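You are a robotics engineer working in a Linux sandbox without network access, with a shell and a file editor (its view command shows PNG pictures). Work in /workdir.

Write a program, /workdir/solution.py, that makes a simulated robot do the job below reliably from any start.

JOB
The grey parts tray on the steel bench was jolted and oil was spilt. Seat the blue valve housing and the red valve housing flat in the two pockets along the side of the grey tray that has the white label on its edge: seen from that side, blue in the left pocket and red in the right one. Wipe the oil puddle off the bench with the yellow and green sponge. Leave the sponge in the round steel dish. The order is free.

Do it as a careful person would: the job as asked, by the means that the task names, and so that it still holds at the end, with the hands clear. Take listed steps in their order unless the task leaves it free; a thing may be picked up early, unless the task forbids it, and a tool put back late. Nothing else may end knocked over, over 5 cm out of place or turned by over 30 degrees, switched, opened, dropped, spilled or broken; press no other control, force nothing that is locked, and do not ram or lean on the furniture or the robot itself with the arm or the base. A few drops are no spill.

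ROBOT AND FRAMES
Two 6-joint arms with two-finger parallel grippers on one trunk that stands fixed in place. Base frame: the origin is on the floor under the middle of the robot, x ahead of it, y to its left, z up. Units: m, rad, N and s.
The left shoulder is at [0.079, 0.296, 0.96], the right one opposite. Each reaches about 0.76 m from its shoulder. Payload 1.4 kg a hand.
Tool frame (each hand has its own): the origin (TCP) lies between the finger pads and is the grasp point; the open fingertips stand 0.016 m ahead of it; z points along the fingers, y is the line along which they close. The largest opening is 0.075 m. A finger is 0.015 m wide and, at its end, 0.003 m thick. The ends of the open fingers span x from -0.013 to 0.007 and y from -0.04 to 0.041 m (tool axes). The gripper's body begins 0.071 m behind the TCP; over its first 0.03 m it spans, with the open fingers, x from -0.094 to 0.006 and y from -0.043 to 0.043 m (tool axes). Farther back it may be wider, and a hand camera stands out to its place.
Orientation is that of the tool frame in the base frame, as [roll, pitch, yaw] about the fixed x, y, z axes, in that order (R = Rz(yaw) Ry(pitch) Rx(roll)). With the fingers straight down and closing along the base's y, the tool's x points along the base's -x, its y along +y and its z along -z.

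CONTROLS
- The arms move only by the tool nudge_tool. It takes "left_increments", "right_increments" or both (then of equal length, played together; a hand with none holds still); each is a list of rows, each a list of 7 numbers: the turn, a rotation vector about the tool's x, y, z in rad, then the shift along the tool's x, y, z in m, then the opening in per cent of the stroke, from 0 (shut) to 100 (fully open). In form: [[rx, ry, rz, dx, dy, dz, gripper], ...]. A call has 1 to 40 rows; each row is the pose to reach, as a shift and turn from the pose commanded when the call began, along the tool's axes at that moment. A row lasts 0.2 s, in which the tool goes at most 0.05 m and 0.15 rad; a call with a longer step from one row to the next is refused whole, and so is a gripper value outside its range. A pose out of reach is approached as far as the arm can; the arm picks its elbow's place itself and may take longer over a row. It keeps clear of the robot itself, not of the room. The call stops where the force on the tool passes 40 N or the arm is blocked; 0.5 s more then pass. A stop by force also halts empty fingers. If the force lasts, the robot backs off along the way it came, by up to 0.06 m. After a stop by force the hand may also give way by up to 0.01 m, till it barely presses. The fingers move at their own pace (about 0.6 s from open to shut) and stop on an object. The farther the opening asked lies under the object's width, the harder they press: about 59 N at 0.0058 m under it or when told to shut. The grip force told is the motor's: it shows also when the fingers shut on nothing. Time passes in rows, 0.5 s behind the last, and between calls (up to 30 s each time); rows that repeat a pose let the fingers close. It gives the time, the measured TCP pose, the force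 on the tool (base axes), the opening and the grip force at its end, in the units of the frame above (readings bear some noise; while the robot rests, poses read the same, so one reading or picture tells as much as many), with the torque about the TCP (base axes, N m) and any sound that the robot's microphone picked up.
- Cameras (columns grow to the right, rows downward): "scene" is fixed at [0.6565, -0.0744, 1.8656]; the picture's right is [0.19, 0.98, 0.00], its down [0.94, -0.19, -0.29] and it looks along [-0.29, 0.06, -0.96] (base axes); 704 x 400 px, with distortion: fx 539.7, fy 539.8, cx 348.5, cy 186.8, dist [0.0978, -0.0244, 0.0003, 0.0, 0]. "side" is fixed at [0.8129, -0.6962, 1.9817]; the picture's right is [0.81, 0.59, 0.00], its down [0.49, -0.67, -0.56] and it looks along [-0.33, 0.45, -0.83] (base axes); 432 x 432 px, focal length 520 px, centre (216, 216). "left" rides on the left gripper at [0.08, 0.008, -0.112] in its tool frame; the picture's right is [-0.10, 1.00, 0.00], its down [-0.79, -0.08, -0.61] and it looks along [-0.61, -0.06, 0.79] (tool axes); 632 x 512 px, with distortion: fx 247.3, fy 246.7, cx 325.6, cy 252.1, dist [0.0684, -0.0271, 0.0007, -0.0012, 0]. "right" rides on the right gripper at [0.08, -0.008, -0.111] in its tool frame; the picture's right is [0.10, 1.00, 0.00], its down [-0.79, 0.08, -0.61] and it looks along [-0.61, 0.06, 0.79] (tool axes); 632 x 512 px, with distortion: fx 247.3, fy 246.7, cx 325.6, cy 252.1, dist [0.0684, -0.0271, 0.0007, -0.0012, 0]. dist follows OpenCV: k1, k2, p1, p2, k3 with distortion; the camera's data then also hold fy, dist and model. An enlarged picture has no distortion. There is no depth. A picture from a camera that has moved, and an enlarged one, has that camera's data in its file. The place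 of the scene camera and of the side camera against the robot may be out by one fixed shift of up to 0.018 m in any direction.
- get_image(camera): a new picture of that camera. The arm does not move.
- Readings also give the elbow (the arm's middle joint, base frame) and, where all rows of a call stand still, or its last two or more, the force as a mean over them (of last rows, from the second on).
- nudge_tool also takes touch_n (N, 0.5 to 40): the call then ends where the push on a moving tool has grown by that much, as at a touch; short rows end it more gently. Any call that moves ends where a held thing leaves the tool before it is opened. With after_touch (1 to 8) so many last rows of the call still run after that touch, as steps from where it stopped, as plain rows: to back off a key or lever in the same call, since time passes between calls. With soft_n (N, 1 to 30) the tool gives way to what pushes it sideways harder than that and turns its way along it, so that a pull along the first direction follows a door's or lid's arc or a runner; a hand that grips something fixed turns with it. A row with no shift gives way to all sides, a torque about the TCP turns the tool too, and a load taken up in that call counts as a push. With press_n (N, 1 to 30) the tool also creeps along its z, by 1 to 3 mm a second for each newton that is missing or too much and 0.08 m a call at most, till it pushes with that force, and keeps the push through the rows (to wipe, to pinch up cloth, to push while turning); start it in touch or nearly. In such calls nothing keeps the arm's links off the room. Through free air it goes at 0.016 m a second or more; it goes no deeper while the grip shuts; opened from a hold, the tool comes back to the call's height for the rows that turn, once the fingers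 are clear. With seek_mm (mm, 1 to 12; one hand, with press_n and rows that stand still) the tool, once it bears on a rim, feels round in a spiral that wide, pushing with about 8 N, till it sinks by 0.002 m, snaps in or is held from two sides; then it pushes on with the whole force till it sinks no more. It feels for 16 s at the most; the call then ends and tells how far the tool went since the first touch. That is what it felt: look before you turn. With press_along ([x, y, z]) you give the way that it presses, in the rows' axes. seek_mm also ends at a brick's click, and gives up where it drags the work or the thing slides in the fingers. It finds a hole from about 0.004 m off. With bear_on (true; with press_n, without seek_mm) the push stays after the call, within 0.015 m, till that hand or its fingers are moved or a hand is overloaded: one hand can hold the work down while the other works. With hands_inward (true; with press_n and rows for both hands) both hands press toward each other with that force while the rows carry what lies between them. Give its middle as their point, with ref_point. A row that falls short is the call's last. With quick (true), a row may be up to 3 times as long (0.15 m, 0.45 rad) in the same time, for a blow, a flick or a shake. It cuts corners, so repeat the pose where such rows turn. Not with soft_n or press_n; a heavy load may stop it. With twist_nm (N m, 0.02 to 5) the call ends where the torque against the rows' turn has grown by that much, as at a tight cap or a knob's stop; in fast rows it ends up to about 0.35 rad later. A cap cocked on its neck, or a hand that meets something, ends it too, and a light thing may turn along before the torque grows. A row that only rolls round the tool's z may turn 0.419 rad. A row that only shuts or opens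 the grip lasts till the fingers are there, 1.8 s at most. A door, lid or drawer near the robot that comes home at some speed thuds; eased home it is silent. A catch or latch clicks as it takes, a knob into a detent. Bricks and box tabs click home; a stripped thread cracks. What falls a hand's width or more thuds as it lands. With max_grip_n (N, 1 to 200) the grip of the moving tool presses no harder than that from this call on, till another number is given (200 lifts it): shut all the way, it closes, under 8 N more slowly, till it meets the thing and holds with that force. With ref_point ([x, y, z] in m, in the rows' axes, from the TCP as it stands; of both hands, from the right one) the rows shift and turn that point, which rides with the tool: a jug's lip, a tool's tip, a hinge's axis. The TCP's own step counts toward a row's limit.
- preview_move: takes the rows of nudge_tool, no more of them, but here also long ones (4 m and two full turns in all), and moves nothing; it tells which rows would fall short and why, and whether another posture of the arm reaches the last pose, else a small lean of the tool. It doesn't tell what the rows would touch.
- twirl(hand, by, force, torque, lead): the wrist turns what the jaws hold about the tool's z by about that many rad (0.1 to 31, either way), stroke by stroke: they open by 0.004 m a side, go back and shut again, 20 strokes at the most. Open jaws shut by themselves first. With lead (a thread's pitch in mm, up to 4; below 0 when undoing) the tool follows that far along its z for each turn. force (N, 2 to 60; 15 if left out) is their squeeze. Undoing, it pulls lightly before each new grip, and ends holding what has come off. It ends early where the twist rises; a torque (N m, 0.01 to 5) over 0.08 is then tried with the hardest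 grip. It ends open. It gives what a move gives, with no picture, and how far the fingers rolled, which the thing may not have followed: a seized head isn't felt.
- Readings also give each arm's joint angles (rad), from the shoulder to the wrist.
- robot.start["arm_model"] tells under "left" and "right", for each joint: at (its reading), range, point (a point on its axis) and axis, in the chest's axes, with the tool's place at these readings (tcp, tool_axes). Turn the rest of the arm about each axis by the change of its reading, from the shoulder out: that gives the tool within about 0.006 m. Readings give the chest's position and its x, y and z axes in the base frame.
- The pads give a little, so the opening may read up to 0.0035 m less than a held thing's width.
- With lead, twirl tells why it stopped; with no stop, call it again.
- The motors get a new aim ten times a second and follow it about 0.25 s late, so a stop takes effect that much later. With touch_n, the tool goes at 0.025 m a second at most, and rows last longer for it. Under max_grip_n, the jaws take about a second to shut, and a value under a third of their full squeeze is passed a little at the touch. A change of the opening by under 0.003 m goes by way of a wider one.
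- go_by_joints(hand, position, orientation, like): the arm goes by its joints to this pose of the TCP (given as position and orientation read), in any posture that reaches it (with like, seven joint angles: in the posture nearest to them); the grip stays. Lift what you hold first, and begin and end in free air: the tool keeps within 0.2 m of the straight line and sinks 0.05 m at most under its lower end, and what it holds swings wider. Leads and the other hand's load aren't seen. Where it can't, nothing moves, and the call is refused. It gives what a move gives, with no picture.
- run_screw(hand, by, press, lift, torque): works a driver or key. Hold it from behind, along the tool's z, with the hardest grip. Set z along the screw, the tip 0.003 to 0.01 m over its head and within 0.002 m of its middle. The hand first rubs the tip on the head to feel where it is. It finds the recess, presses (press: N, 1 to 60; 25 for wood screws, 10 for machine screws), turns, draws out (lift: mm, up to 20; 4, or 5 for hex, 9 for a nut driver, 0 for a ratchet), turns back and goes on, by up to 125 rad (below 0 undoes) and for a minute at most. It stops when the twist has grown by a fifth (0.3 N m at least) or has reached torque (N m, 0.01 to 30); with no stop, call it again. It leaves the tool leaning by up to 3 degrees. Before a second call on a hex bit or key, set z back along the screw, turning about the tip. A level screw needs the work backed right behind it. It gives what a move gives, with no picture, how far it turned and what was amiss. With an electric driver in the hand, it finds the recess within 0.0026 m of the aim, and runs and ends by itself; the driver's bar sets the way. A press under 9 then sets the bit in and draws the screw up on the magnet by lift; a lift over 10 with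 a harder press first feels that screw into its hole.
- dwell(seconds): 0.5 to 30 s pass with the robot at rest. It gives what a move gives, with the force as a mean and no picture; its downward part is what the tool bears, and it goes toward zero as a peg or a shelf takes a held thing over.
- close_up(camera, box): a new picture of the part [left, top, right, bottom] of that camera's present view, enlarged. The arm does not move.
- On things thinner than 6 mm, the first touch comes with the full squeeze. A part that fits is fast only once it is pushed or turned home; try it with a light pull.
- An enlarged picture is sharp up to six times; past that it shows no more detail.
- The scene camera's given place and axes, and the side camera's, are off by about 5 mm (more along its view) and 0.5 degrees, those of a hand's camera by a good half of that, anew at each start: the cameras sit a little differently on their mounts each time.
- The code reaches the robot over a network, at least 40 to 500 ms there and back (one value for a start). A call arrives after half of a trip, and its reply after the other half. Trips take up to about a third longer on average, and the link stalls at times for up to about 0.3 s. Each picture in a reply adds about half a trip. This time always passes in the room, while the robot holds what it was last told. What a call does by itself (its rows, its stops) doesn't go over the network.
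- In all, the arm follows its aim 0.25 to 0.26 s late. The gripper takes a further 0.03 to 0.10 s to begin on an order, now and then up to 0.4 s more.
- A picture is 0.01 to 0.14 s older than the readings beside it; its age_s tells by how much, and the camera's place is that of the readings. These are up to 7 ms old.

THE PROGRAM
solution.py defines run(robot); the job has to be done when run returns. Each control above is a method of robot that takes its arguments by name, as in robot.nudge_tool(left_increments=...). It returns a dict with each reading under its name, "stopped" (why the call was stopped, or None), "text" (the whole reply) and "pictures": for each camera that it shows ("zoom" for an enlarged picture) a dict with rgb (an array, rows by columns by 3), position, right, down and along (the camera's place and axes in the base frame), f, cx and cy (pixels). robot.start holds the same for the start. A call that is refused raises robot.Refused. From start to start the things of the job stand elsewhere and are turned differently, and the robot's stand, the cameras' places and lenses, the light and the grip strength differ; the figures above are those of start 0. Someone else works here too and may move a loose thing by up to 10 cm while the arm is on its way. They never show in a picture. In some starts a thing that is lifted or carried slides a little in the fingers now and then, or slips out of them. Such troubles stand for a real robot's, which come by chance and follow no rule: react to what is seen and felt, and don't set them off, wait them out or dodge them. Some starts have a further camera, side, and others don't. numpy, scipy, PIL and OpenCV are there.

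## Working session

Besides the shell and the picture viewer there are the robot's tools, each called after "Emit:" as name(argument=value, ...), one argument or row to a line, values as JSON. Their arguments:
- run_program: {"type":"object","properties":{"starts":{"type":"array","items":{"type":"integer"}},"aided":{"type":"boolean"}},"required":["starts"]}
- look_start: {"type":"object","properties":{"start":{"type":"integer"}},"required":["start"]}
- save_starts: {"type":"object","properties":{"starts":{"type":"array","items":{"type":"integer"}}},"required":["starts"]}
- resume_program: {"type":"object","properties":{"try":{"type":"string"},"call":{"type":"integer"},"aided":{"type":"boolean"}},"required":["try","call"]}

Start 0 reads:
clock: 0.0
left_position: [0.3201, 0.2299, 0.9991]
left_orientation: [-3.14, -0.002, -3.141]
left_force: [0.1, 0.1, -0.7]
left_wrist_torque: [0.03, 0.03, 0.01]
left_opening: 0.075
left_grasp_force: 0.0
left_joint angles: [0.225, 0.155, 0.0, 1.581, 1.405, 1.569, 0.225]
left_elbow: [0.119, 0.286, 1.221]
right_position: [0.2596, -0.0856, 0.9996]
right_orientation: [-3.141, 0.004, -3.138]
right_force: [0.2, 0.0, -1.0]
right_wrist_torque: [-0.02, -0.02, -0.01]
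right_opening: 0.075
right_grasp_force: 0.1
right_joint angles: [0.723, 0.201, 0.0, 1.525, 1.412, 1.573, 0.719]
right_elbow: [0.114, -0.2519, 1.219]
chest position: [0.0, 0.0, 0.9601]
chest axes: [[1.0, 0.0, 0.0], [0.0, 1.0, 0.0], [0.0, 0.0, 1.0]]
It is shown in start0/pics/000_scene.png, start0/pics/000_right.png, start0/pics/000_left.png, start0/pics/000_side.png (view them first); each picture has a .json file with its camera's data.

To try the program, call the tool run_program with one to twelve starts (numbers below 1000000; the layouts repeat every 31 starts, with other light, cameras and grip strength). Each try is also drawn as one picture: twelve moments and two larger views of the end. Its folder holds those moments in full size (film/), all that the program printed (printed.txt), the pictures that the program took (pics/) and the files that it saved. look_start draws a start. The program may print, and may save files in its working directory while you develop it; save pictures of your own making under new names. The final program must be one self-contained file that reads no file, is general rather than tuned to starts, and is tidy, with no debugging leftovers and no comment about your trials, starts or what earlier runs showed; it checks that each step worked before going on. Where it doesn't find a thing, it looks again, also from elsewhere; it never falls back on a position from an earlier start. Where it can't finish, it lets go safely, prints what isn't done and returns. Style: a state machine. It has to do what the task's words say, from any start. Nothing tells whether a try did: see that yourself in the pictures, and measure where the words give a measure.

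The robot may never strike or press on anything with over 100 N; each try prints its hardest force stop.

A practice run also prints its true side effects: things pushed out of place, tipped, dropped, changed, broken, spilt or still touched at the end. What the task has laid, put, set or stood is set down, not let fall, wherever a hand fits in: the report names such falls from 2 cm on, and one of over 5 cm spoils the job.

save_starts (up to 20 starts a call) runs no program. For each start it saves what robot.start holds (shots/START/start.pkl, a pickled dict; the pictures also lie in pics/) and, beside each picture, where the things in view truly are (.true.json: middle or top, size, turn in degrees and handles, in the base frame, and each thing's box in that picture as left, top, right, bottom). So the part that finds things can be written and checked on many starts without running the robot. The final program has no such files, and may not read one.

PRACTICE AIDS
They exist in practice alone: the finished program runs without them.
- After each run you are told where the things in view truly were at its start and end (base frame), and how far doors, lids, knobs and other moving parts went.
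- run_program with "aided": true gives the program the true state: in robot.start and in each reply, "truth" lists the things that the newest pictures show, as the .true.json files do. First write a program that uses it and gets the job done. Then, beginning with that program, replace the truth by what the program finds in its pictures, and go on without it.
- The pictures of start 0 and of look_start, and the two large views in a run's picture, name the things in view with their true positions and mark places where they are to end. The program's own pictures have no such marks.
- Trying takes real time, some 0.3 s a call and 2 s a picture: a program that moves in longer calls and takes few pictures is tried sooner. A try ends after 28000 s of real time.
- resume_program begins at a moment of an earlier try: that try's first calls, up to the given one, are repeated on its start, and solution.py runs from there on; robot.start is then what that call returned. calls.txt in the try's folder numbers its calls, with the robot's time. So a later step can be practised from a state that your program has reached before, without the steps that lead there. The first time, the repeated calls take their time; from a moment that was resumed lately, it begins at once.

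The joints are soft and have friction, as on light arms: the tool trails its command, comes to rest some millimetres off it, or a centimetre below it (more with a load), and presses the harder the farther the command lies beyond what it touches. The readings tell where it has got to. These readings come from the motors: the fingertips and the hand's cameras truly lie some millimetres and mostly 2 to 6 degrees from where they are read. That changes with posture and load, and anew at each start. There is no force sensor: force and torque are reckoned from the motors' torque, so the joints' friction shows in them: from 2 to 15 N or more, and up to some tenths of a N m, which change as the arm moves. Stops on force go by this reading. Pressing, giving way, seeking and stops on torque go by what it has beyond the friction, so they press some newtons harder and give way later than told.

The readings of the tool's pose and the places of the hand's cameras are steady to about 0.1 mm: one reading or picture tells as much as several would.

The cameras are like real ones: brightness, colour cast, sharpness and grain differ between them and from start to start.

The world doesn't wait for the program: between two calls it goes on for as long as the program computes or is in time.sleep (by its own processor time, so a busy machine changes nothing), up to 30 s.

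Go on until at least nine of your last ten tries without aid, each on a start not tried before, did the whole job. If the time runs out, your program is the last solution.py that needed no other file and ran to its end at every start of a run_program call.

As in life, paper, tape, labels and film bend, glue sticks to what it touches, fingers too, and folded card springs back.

```bash
cd /workdir; ls -laR . | head -50; cat start0/pics/*.json; nproc; free -g; python3 -V; pip list 2>/dev/null
```

```text
.:
total 16
drwxr-xr-x  4 agent agent 4096 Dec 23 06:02 .
drwxr-xr-x 22 root  root  4096 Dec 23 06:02 ..
drwxr-xr-x  2 agent agent 4096 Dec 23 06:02 pics
drwxr-xr-x  3 agent agent 4096 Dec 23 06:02 start0

./pics:
total 8
drwxr-xr-x 2 agent agent 4096 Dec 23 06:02 .
drwxr-xr-x 4 agent agent 4096 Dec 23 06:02 ..

./start0:
total 12
drwxr-xr-x 3 agent agent 4096 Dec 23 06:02 .
drwxr-xr-x 4 agent agent 4096 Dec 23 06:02 ..
drwxr-xr-x 2 agent agent 4096 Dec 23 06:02 pics

./start0/pics:
total 1628
drwxr-xr-x 2 agent agent   4096 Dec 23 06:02 .
drwxr-xr-x 3 agent agent   4096 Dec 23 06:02 ..
-rw-r--r-- 1 agent agent    279 Jan  1  1970 000_left.json
-rw-r--r-- 1 agent agent 492002 Jan  1  1970 000_left.png
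-rw-r--r-- 1 agent agent    277 Jan  1  1970 000_right.json
-rw-r--r-- 1 agent agent 408750 Jan  1  1970 000_right.png
-rw-r--r-- 1 agent agent    271 Jan  1  1970 000_scene.json
-rw-r--r-- 1 agent agent 427364 Jan  1  1970 000_scene.png
-rw-r--r-- 1 agent agent    198 Jan  1  1970 000_side.json
-rw-r--r-- 1 agent agent 306182 Jan  1  1970 000_side.png
{"position": [0.2405, 0.2374, 1.1108], "right": [0.0986, 0.9951, -0.0012], "down": [0.7869, -0.0772, 0.6123], "along": [0.6092, -0.0612, -0.7907], "f": 247.3, "cx": 325.6, "cy": 252.1, "fy": 246.7, "dist": [0.0684, -0.0271, 0.0007, -0.0012, 0], "model": "radial", "age_s": 0.047}{"position": [0.1791, -0.0933, 1.1102], "right": [-0.0998, 0.995, 0.0002], "down": [0.7835, 0.0784, 0.6164], "along": [0.6133, 0.0616, -0.7875], "f": 247.3, "cx": 325.6, "cy": 252.1, "fy": 246.7, "dist": [0.0684, -0.0271, 0.0007, -0.0012, 0], "model": "radial", "age_s": 0.028}{"position": [0.6565, -0.0744, 1.8656], "right": [0.1937, 0.9811, 0.0], "down": [0.938, -0.1852, -0.293], "along": [-0.2874, 0.0567, -0.9561], "f": 539.7, "cx": 348.5, "cy": 186.8, "fy": 539.8, "dist": [0.0978, -0.0244, 0.0003, 0.0, 0], "model": "radial", "age_s": 0.016}{"position": [0.8129, -0.6962, 1.9817], "right": [0.8067, 0.5909, 0.0], "down": [0.4885, -0.6669, -0.5626], "along": [-0.3325, 0.4539, -0.8267], "f": 520.2, "cx": 216.0, "cy": 216.0, "age_s": 0.019}2
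               total        used        free      shared  buff/cache   available
Mem:               3           0           3           0           0           3
Swap:              0           0           0
Python 3.13.15
```

View /workdir/start0/pics/000_scene.png

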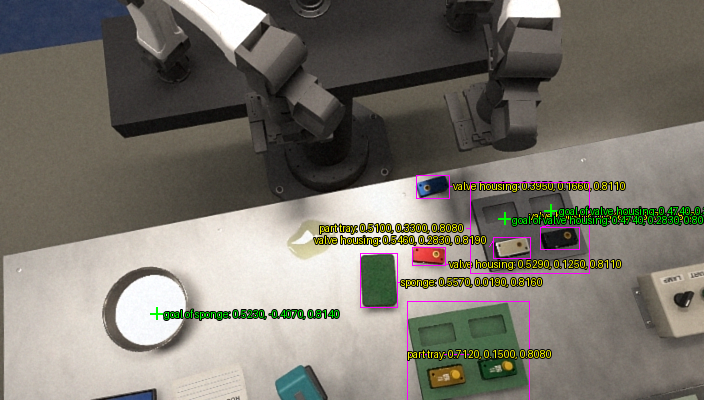

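View /workdir/start0/pics/000_right.png

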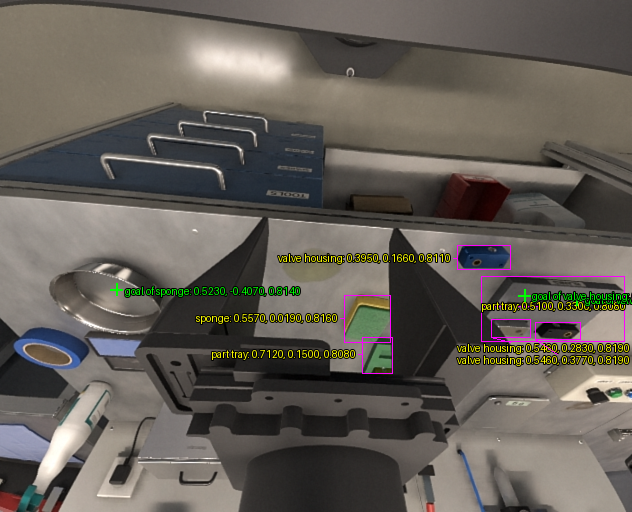

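View /workdir/start0/pics/000_left.png

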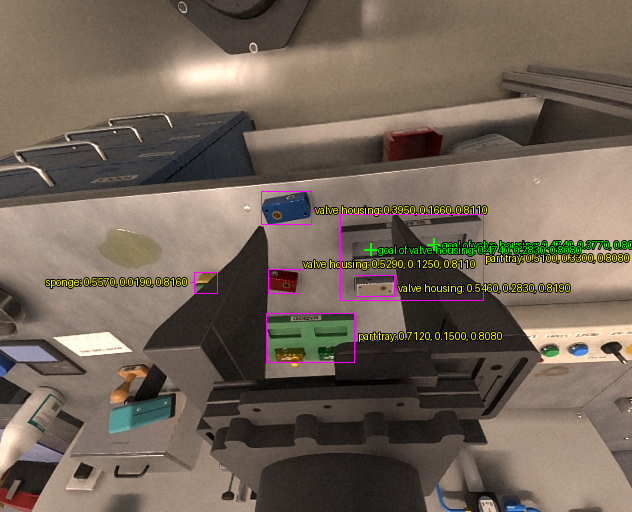

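View /workdir/start0/pics/000_side.png

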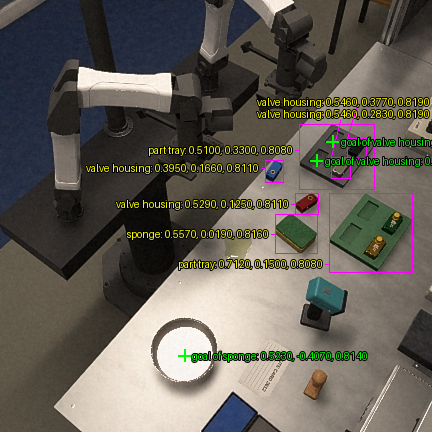

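Emit:
save_starts(
  starts=[0,1,2,3,4,5,6,7,8,9,10,11,12,13,14,15,16,17,18,19],
)

```text
shots/0: start.pkl, pics/000_scene.true.json, pics/000_right.true.json, pics/000_left.true.json, pics/000_side.true.json
shots/1: start.pkl, pics/000_scene.true.json, pics/000_right.true.json, pics/000_left.true.json, pics/000_side.true.json
shots/2: start.pkl, pics/000_scene.true.json, pics/000_right.true.json, pics/000_left.true.json, pics/000_side.true.json
shots/3: start.pkl, pics/000_scene.true.json, pics/000_right.true.json, pics/000_left.true.json, pics/000_side.true.json
shots/4: start.pkl, pics/000_scene.true.json, pics/000_right.true.json, pics/000_left.true.json, pics/000_side.true.json
shots/5: start.pkl, pics/000_scene.true.json, pics/000_right.true.json, pics/000_left.true.json, pics/000_side.true.json
shots/6: start.pkl, pics/000_scene.true.json, pics/000_right.true.json, pics/000_left.true.json, pics/000_side.true.json
shots/7: start.pkl, pics/000_scene.true.json, pics/000_right.true.json, pics/000_left.true.json, pics/000_side.true.json
shots/8: start.pkl, pics/000_scene.true.json, pics/000_right.true.json, pics/000_left.true.json, pics/000_side.true.json
shots/9: start.pkl, pics/000_scene.true.json, pics/000_right.true.json, pics/000_left.true.json, pics/000_side.true.json
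shots/10: start.pkl, pics/000_scene.true.json, pics/000_right.true.json, pics/000_left.true.json, pics/000_side.true.json
shots/11: start.pkl, pics/000_scene.true.json, pics/000_right.true.json, pics/000_left.true.json, pics/000_side.true.json
shots/12: start.pkl, pics/000_scene.true.json, pics/000_right.true.json, pics/000_left.true.json, pics/000_side.true.json
shots/13: start.pkl, pics/000_scene.true.json, pics/000_right.true.json, pics/000_left.true.json, pics/000_side.true.json
shots/14: start.pkl, pics/000_scene.true.json, pics/000_right.true.json, pics/000_left.true.json, pics/000_side.true.json
shots/15: start.pkl, pics/000_scene.true.json, pics/000_right.true.json, pics/000_left.true.json, pics/000_side.true.json
shots/16: start.pkl, pics/000_scene.true.json, pics/000_right.true.json, pics/000_left.true.json, pics/000_side.true.json
shots/17: start.pkl, pics/000_scene.true.json, pics/000_right.true.json, pics/000_left.true.json, pics/000_side.true.json
shots/18: start.pkl, pics/000_scene.true.json, pics/000_right.true.json, pics/000_left.true.json, pics/000_side.true.json
shots/19: start.pkl, pics/000_scene.true.json, pics/000_right.true.json, pics/000_left.true.json, pics/000_side.true.json
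```

```bash
cd /workdir; ls -R shots/0; cat shots/0/pics/000_scene.true.json; echo; cat shots/0/pics/000_left.true.json; python3 -c "
import pickle,numpy as np
d=pickle.load(open('shots/0/start.pkl','rb'))
def show(d,p=''):
    for k,v in d.items():
        if isinstance(v,dict): print(p+k); show(v,p+'  ')
        elif isinstance(v,np.ndarray) and v.size>30: print(p+k,v.shape,v.dtype)
        else: print(p+k,repr(v))
show(d)
import cv2,scipy;print(cv2.__version__,scipy.__version__,np.__version__)
"; python3 -c "import matplotlib" ; python3 -c "import sklearn"; python3 -c "import torch"; python3 -c "import mujoco"
```

```text
shots/0:
pics
start.pkl

shots/0/pics:
000_left.json
000_left.png
000_left.true.json
000_right.json
000_right.png
000_right.true.json
000_scene.json
000_scene.png
000_scene.true.json
000_side.json
000_side.png
000_side.true.json
{"time_s": 0.0, "things": [{"name": "valve housing", "centre": [0.395, 0.166, 0.811], "size": [0.06, 0.028, 0.022], "yaw": 96.0, "tilt": 0, "foot_top_z": [0.8, 0.822], "box": [416, 175, 449, 198]}, {"name": "grey tray first pocket", "top": [0.474, 0.377, 0.808], "size": [0.066, 0.034], "yaw": -90.0}, {"name": "valve housing", "centre": [0.529, 0.125, 0.811], "size": [0.06, 0.028, 0.022], "yaw": -106.0, "tilt": 0, "foot_top_z": [0.8, 0.822], "box": [412, 247, 445, 265]}, {"name": "grey tray second pocket", "top": [0.474, 0.283, 0.808], "size": [0.066, 0.034], "yaw": -90.0}, {"name": "sponge", "centre": [0.557, 0.019, 0.816], "corners": [[0.606, 0.042, 0.803], [0.517, 0.055, 0.817], [0.508, -0.004, 0.803], [0.597, -0.017, 0.803]], "top_z": 0.832, "box": [360, 253, 397, 307]}, {"name": "screw dish", "top": [0.523, -0.407, 0.814], "size": [0.094, 0.094], "yaw": -76.0}, {"name": "part tray", "centre": [0.51, 0.33, 0.808], "size":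 [0.19, 0.144, 0.016], "yaw": -90.0, "tilt": 0, "foot_top_z": [0.8, 0.816], "box": [470, 182, 589, 273]}, {"name": "valve housing", "centre": [0.546, 0.283, 0.819], "size": [0.06, 0.028, 0.022], "yaw": -90.0, "tilt": 0, "foot_top_z": [0.808, 0.83], "box": [493, 237, 530, 258]}, {"name": "valve housing", "centre": [0.546, 0.377, 0.819], "size": [0.06, 0.028, 0.021], "yaw": -90.0, "tilt": 0, "foot_top_z": [0.808, 0.829], "box": [540, 227, 579, 249]}, {"name": "part tray", "centre": [0.712, 0.15, 0.808], "size": [0.19, 0.144, 0.016], "yaw": -92.0, "tilt": 0, "foot_top_z": [0.8, 0.816], "box": [407, 301, 529, 403]}]}
{"time_s": 0.0, "things": [{"name": "valve housing", "centre": [0.395, 0.166, 0.811], "size": [0.06, 0.028, 0.022], "yaw": 96.0, "tilt": 0, "foot_top_z": [0.8, 0.822], "box": [261, 191, 311, 224]}, {"name": "grey tray first pocket", "top": [0.474, 0.377, 0.808], "size": [0.066, 0.034], "yaw": -90.0}, {"name": "valve housing", "centre": [0.529, 0.125, 0.811], "size": [0.06, 0.028, 0.022], "yaw": -106.0, "tilt": 0, "foot_top_z": [0.8, 0.822], "box": [268, 269, 299, 293]}, {"name": "grey tray second pocket", "top": [0.474, 0.283, 0.808], "size": [0.066, 0.034], "yaw": -90.0}, {"name": "sponge", "centre": [0.557, 0.019, 0.816], "corners": [[0.606, 0.042, 0.803], [0.517, 0.055, 0.817], [0.508, -0.004, 0.803], [0.597, -0.017, 0.803]], "top_z": 0.832, "box": [194, 272, 217, 293]}, {"name": "screw dish", "top": [0.523, -0.407, 0.814], "size": [0.094, 0.094], "yaw": -76.0}, {"name": "part tray", "centre": [0.51, 0.33, 0.808], "size": [0.19, 0.144, 0.016], "yaw": -90.0, "tilt": 0, "foot_top_z": [0.8, 0.816], "box": [340, 214, 483, 300]}, {"name": "valve housing", "centre": [0.546, 0.283, 0.819], "size": [0.06, 0.028, 0.022], "yaw": -90.0, "tilt": 0, "foot_top_z": [0.808,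 0.83], "box": [355, 275, 394, 296]}, {"name": "valve housing", "centre": [0.546, 0.377, 0.819], "size": [0.06, 0.028, 0.021], "yaw": -90.0, "tilt": 0, "foot_top_z": [0.808, 0.829]}, {"name": "part tray", "centre": [0.712, 0.15, 0.808], "size": [0.19, 0.144, 0.016], "yaw": -92.0, "tilt": 0, "foot_top_z": [0.8, 0.816], "box": [266, 313, 354, 362]}]}stopped None
text 'clock: 0.0\nleft_position: [0.3201, 0.2299, 0.9991]\nleft_orientation: [-3.14, -0.002, -3.141]\nleft_force: [0.1, 0.1, -0.7]\nleft_wrist_torque: [0.03, 0.03, 0.01]\nleft_opening: 0.075\nleft_grasp_force: 0.0\nleft_joint angles: [0.225, 0.155, 0.0, 1.581, 1.405, 1.569, 0.225]\nleft_elbow: [0.119, 0.286, 1.221]\nright_position: [0.2596, -0.0856, 0.9996]\nright_orientation: [-3.141, 0.004, -3.138]\nright_force: [0.2, 0.0, -1.0]\nright_wrist_torque: [-0.02, -0.02, -0.01]\nright_opening: 0.075\nright_grasp_force: 0.1\nright_joint angles: [0.723, 0.201, 0.0, 1.525, 1.412, 1.573, 0.719]\nright_elbow: [0.114, -0.2519, 1.219]\nchest position: [0.0, 0.0, 0.9601]\nchest axes: [[1.0, 0.0, 0.0], [0.0, 1.0, 0.0], [0.0, 0.0, 1.0]]'
clock 0.0
left_position [0.3201, 0.2299, 0.9991]
left_orientation [-3.14, -0.002, -3.141]
left_force [0.1, 0.1, -0.7]
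left_wrist_torque [0.03, 0.03, 0.01]
left_opening 0.075
left_grasp_force 0.0
left_joint angles [0.225, 0.155, 0.0, 1.581, 1.405, 1.569, 0.225]
left_elbow [0.119, 0.286, 1.221]
right_position [0.2596, -0.0856, 0.9996]
right_orientation [-3.141, 0.004, -3.138]
right_force [0.2, 0.0, -1.0]
right_wrist_torque [-0.02, -0.02, -0.01]
right_opening 0.075
right_grasp_force 0.1
right_joint angles [0.723, 0.201, 0.0, 1.525, 1.412, 1.573, 0.719]
right_elbow [0.114, -0.2519, 1.219]
chest position [0.0, 0.0, 0.9601]
chest axes [[1.0, 0.0, 0.0], [0.0, 1.0, 0.0], [0.0, 0.0, 1.0]]
pictures
  scene
    position array([ 0.6565, -0.0744,  1.8656])
    right array([0.1937, 0.9811, 0.    ])
    down array([ 0.938 , -0.1852, -0.293 ])
    along array([-0.2874,  0.0567, -0.9561])
    f 539.7
    cx 348.5
    cy 186.8
    fy 539.8
    dist array([ 0.0978, -0.0244,  0.0003,  0.    ,  0.    ])
    model 'radial'
    age_s 0.016
    rgb (400, 704, 3) uint8
  right
    position array([ 0.1791, -0.0933,  1.1102])
    right array([-9.98e-02,  9.95e-01,  2.00e-04])
    down array([0.7835, 0.0784, 0.6164])
    along array([ 0.6133,  0.0616, -0.7875])
    f 247.3
    cx 325.6
    cy 252.1
    fy 246.7
    dist array([ 0.0684, -0.0271,  0.0007, -0.0012,  0.    ])
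    model 'radial'
    age_s 0.028
    rgb (512, 632, 3) uint8
  left
    position array([0.2405, 0.2374, 1.1108])
    right array([ 0.0986,  0.9951, -0.0012])
    down array([ 0.7869, -0.0772,  0.6123])
    along array([ 0.6092, -0.0612, -0.7907])
    f 247.3
    cx 325.6
    cy 252.1
    fy 246.7
    dist array([ 0.0684, -0.0271,  0.0007, -0.0012,  0.    ])
    model 'radial'
    age_s 0.047
    rgb (512, 632, 3) uint8
  side
    position array([ 0.8129, -0.6962,  1.9817])
    right array([0.8067, 0.5909, 0.    ])
    down array([ 0.4885, -0.6669, -0.5626])
    along array([-0.3325,  0.4539, -0.8267])
    f 520.2
    cx 216.0
    cy 216.0
    age_s 0.019
    rgb (432, 432, 3) uint8
arm_model
  left
    at [0.2255, 0.15568, 0.0, 1.58179, 1.40534, 1.56923, 0.22515]
    range [[-2.58309, 3.01942], [-1.53589, 2.05949], [0.0, 0.0], [0.03491, 3.05433], [-1.53589, 1.53589], [0.03491, 3.10669], [-2.05949, 2.05949]]
    point [[0.06, 0.3, -0.0409], [0.0795, 0.2955, 0.0], [0.0795, 0.2955, 0.0], [0.1194, 0.2864, 0.2608], [0.3646, 0.2301, 0.2793], [0.403, 0.2213, 0.2053], [0.3645, 0.2301, 0.17]]
    axis [[0.0, 0.0, -1.0], [0.2236, 0.9747, 0.0], [0.0, 0.0, 0.0], [0.2236, 0.9747, 0.0], [0.2236, 0.9747, 0.0], [0.9747, -0.2236, -0.0011], [0.0014, 0.0013, 1.0]]
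    slides [False, False, False, False, False, False, False]
    tcp [0.3203, 0.2299, 0.0391]
    tool_axes [[-1.0, 0.0003, 0.0014], [0.0003, 1.0, -0.0013], [-0.0014, -0.0013, -1.0]]
  right
    at [0.72292, 0.20036, 0.0, 1.52594, 1.41232, 1.57324, 0.71995]
    range [[-2.58309, 3.01942], [-1.53589, 2.05949], [0.0, 0.0], [0.03491, 3.05433], [-1.53589, 1.53589], [0.03491, 3.10669], [-2.05949, 2.05949]]
    point [[0.06, -0.3, -0.0409], [0.075, -0.2867, 0.0], [0.075, -0.2867, 0.0], [0.1144, -0.252, 0.2587], [0.3029, -0.0857, 0.2801], [0.3327, -0.0594, 0.2062], [0.3032, -0.0856, 0.1708]]
    axis [[0.0, 0.0, 1.0], [-0.6616, 0.7499, 0.0], [0.0, 0.0, 0.0], [-0.6616, 0.7499, 0.0], [-0.6616, 0.7499, 0.0], [-0.7499, -0.6616, -0.0029], [0.0038, 0.0001, -1.0]]
    slides [False, False, False, False, False, False, False]
    tcp [0.2597, -0.0857, 0.0396]
    tool_axes [[-1.0, -0.0031, -0.0038], [-0.0031, 1.0, 0.0001], [0.0038, 0.0001, -1.0]]
4.12.0 1.16.1 2.3.5Traceback (most recent call last):
  File "<string>", line 1, in <module>
    import matplotlib
ModuleNotFoundError: No module named 'matplotlib'
Traceback (most recent call last):
  File "<string>", line 1, in <module>
    import sklearn
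ModuleNotFoundError: No module named 'sklearn'
Traceback (most recent call last):
  File "<string>", line 1, in <module>
    import torch
ModuleNotFoundError: No module named 'torch'
```

Emit:
save_starts(
  starts=[20,21,22,23,24,25,26,27,28,29,30,31,32,33,34,35,36,37,38,39],
)

```text
shots/20: start.pkl, pics/000_scene.true.json, pics/000_right.true.json, pics/000_left.true.json, pics/000_side.true.json
shots/21: start.pkl, pics/000_scene.true.json, pics/000_right.true.json, pics/000_left.true.json, pics/000_side.true.json
shots/22: start.pkl, pics/000_scene.true.json, pics/000_right.true.json, pics/000_left.true.json, pics/000_side.true.json
shots/23: start.pkl, pics/000_scene.true.json, pics/000_right.true.json, pics/000_left.true.json, pics/000_side.true.json
shots/24: start.pkl, pics/000_scene.true.json, pics/000_right.true.json, pics/000_left.true.json, pics/000_side.true.json
shots/25: start.pkl, pics/000_scene.true.json, pics/000_right.true.json, pics/000_left.true.json, pics/000_side.true.json
shots/26: start.pkl, pics/000_scene.true.json, pics/000_right.true.json, pics/000_left.true.json, pics/000_side.true.json
shots/27: start.pkl, pics/000_scene.true.json, pics/000_right.true.json, pics/000_left.true.json, pics/000_side.true.json
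shots/28: start.pkl, pics/000_scene.true.json, pics/000_right.true.json, pics/000_left.true.json, pics/000_side.true.json
shots/29: start.pkl, pics/000_scene.true.json, pics/000_right.true.json, pics/000_left.true.json, pics/000_side.true.json
shots/30: start.pkl, pics/000_scene.true.json, pics/000_right.true.json, pics/000_left.true.json, pics/000_side.true.json
shots/31: start.pkl, pics/000_scene.true.json, pics/000_right.true.json, pics/000_left.true.json, pics/000_side.true.json
shots/32: start.pkl, pics/000_scene.true.json, pics/000_right.true.json, pics/000_left.true.json, pics/000_side.true.json
shots/33: start.pkl, pics/000_scene.true.json, pics/000_right.true.json, pics/000_left.true.json, pics/000_side.true.json
shots/34: start.pkl, pics/000_scene.true.json, pics/000_right.true.json, pics/000_left.true.json, pics/000_side.true.json
shots/35: start.pkl, pics/000_scene.true.json, pics/000_right.true.json, pics/000_left.true.json, pics/000_side.true.json
shots/36: start.pkl, pics/000_scene.true.json, pics/000_right.true.json, pics/000_left.true.json, pics/000_side.true.json
shots/37: start.pkl, pics/000_scene.true.json, pics/000_right.true.json, pics/000_left.true.json, pics/000_side.true.json
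shots/38: start.pkl, pics/000_scene.true.json, pics/000_right.true.json, pics/000_left.true.json, pics/000_side.true.json
shots/39: start.pkl, pics/000_scene.true.json, pics/000_right.true.json, pics/000_left.true.json, pics/000_side.true.json
```

```bash
cd /workdir; mkdir -p dev view; cat > dev/sheet.py <<'E'
import sys,cv2,numpy as np,pickle
def load(s): return pickle.load(open(f'/workdir/shots/{s}/start.pkl','rb'))
def sheet(ims,cols,path):
    h=max(i.shape[0] for i in ims);w=max(i.shape[1] for i in ims)
    rows=(len(ims)+cols-1)//cols
    S=np.zeros((rows*h,cols*w,3),np.uint8)
    for k,i in enumerate(ims):
        if i.ndim==2: i=np.dstack([i]*3)
        S[k//cols*h:k//cols*h+i.shape[0],k%cols*w:k%cols*w+i.shape[1]]=i
    cv2.imwrite(path,S[...,::-1])
if __name__=='__main__':
    cam=sys.argv[1];a,b=int(sys.argv[2]),int(sys.argv[3])
    ims=[]
    for s in range(a,b):
        im=load(s)['pictures'][cam]['rgb'].copy()
        cv2.putText(im,str(s),(5,25),0,0.8,(255,255,0),2);ims.append(im)
    sheet(ims,int(sys.argv[4]),f'/workdir/view/{cam}_{a}.png')
E
python3 dev/sheet.py scene 0 8 2; python3 dev/sheet.py scene 8 16 2
```

```text
(no output)
```

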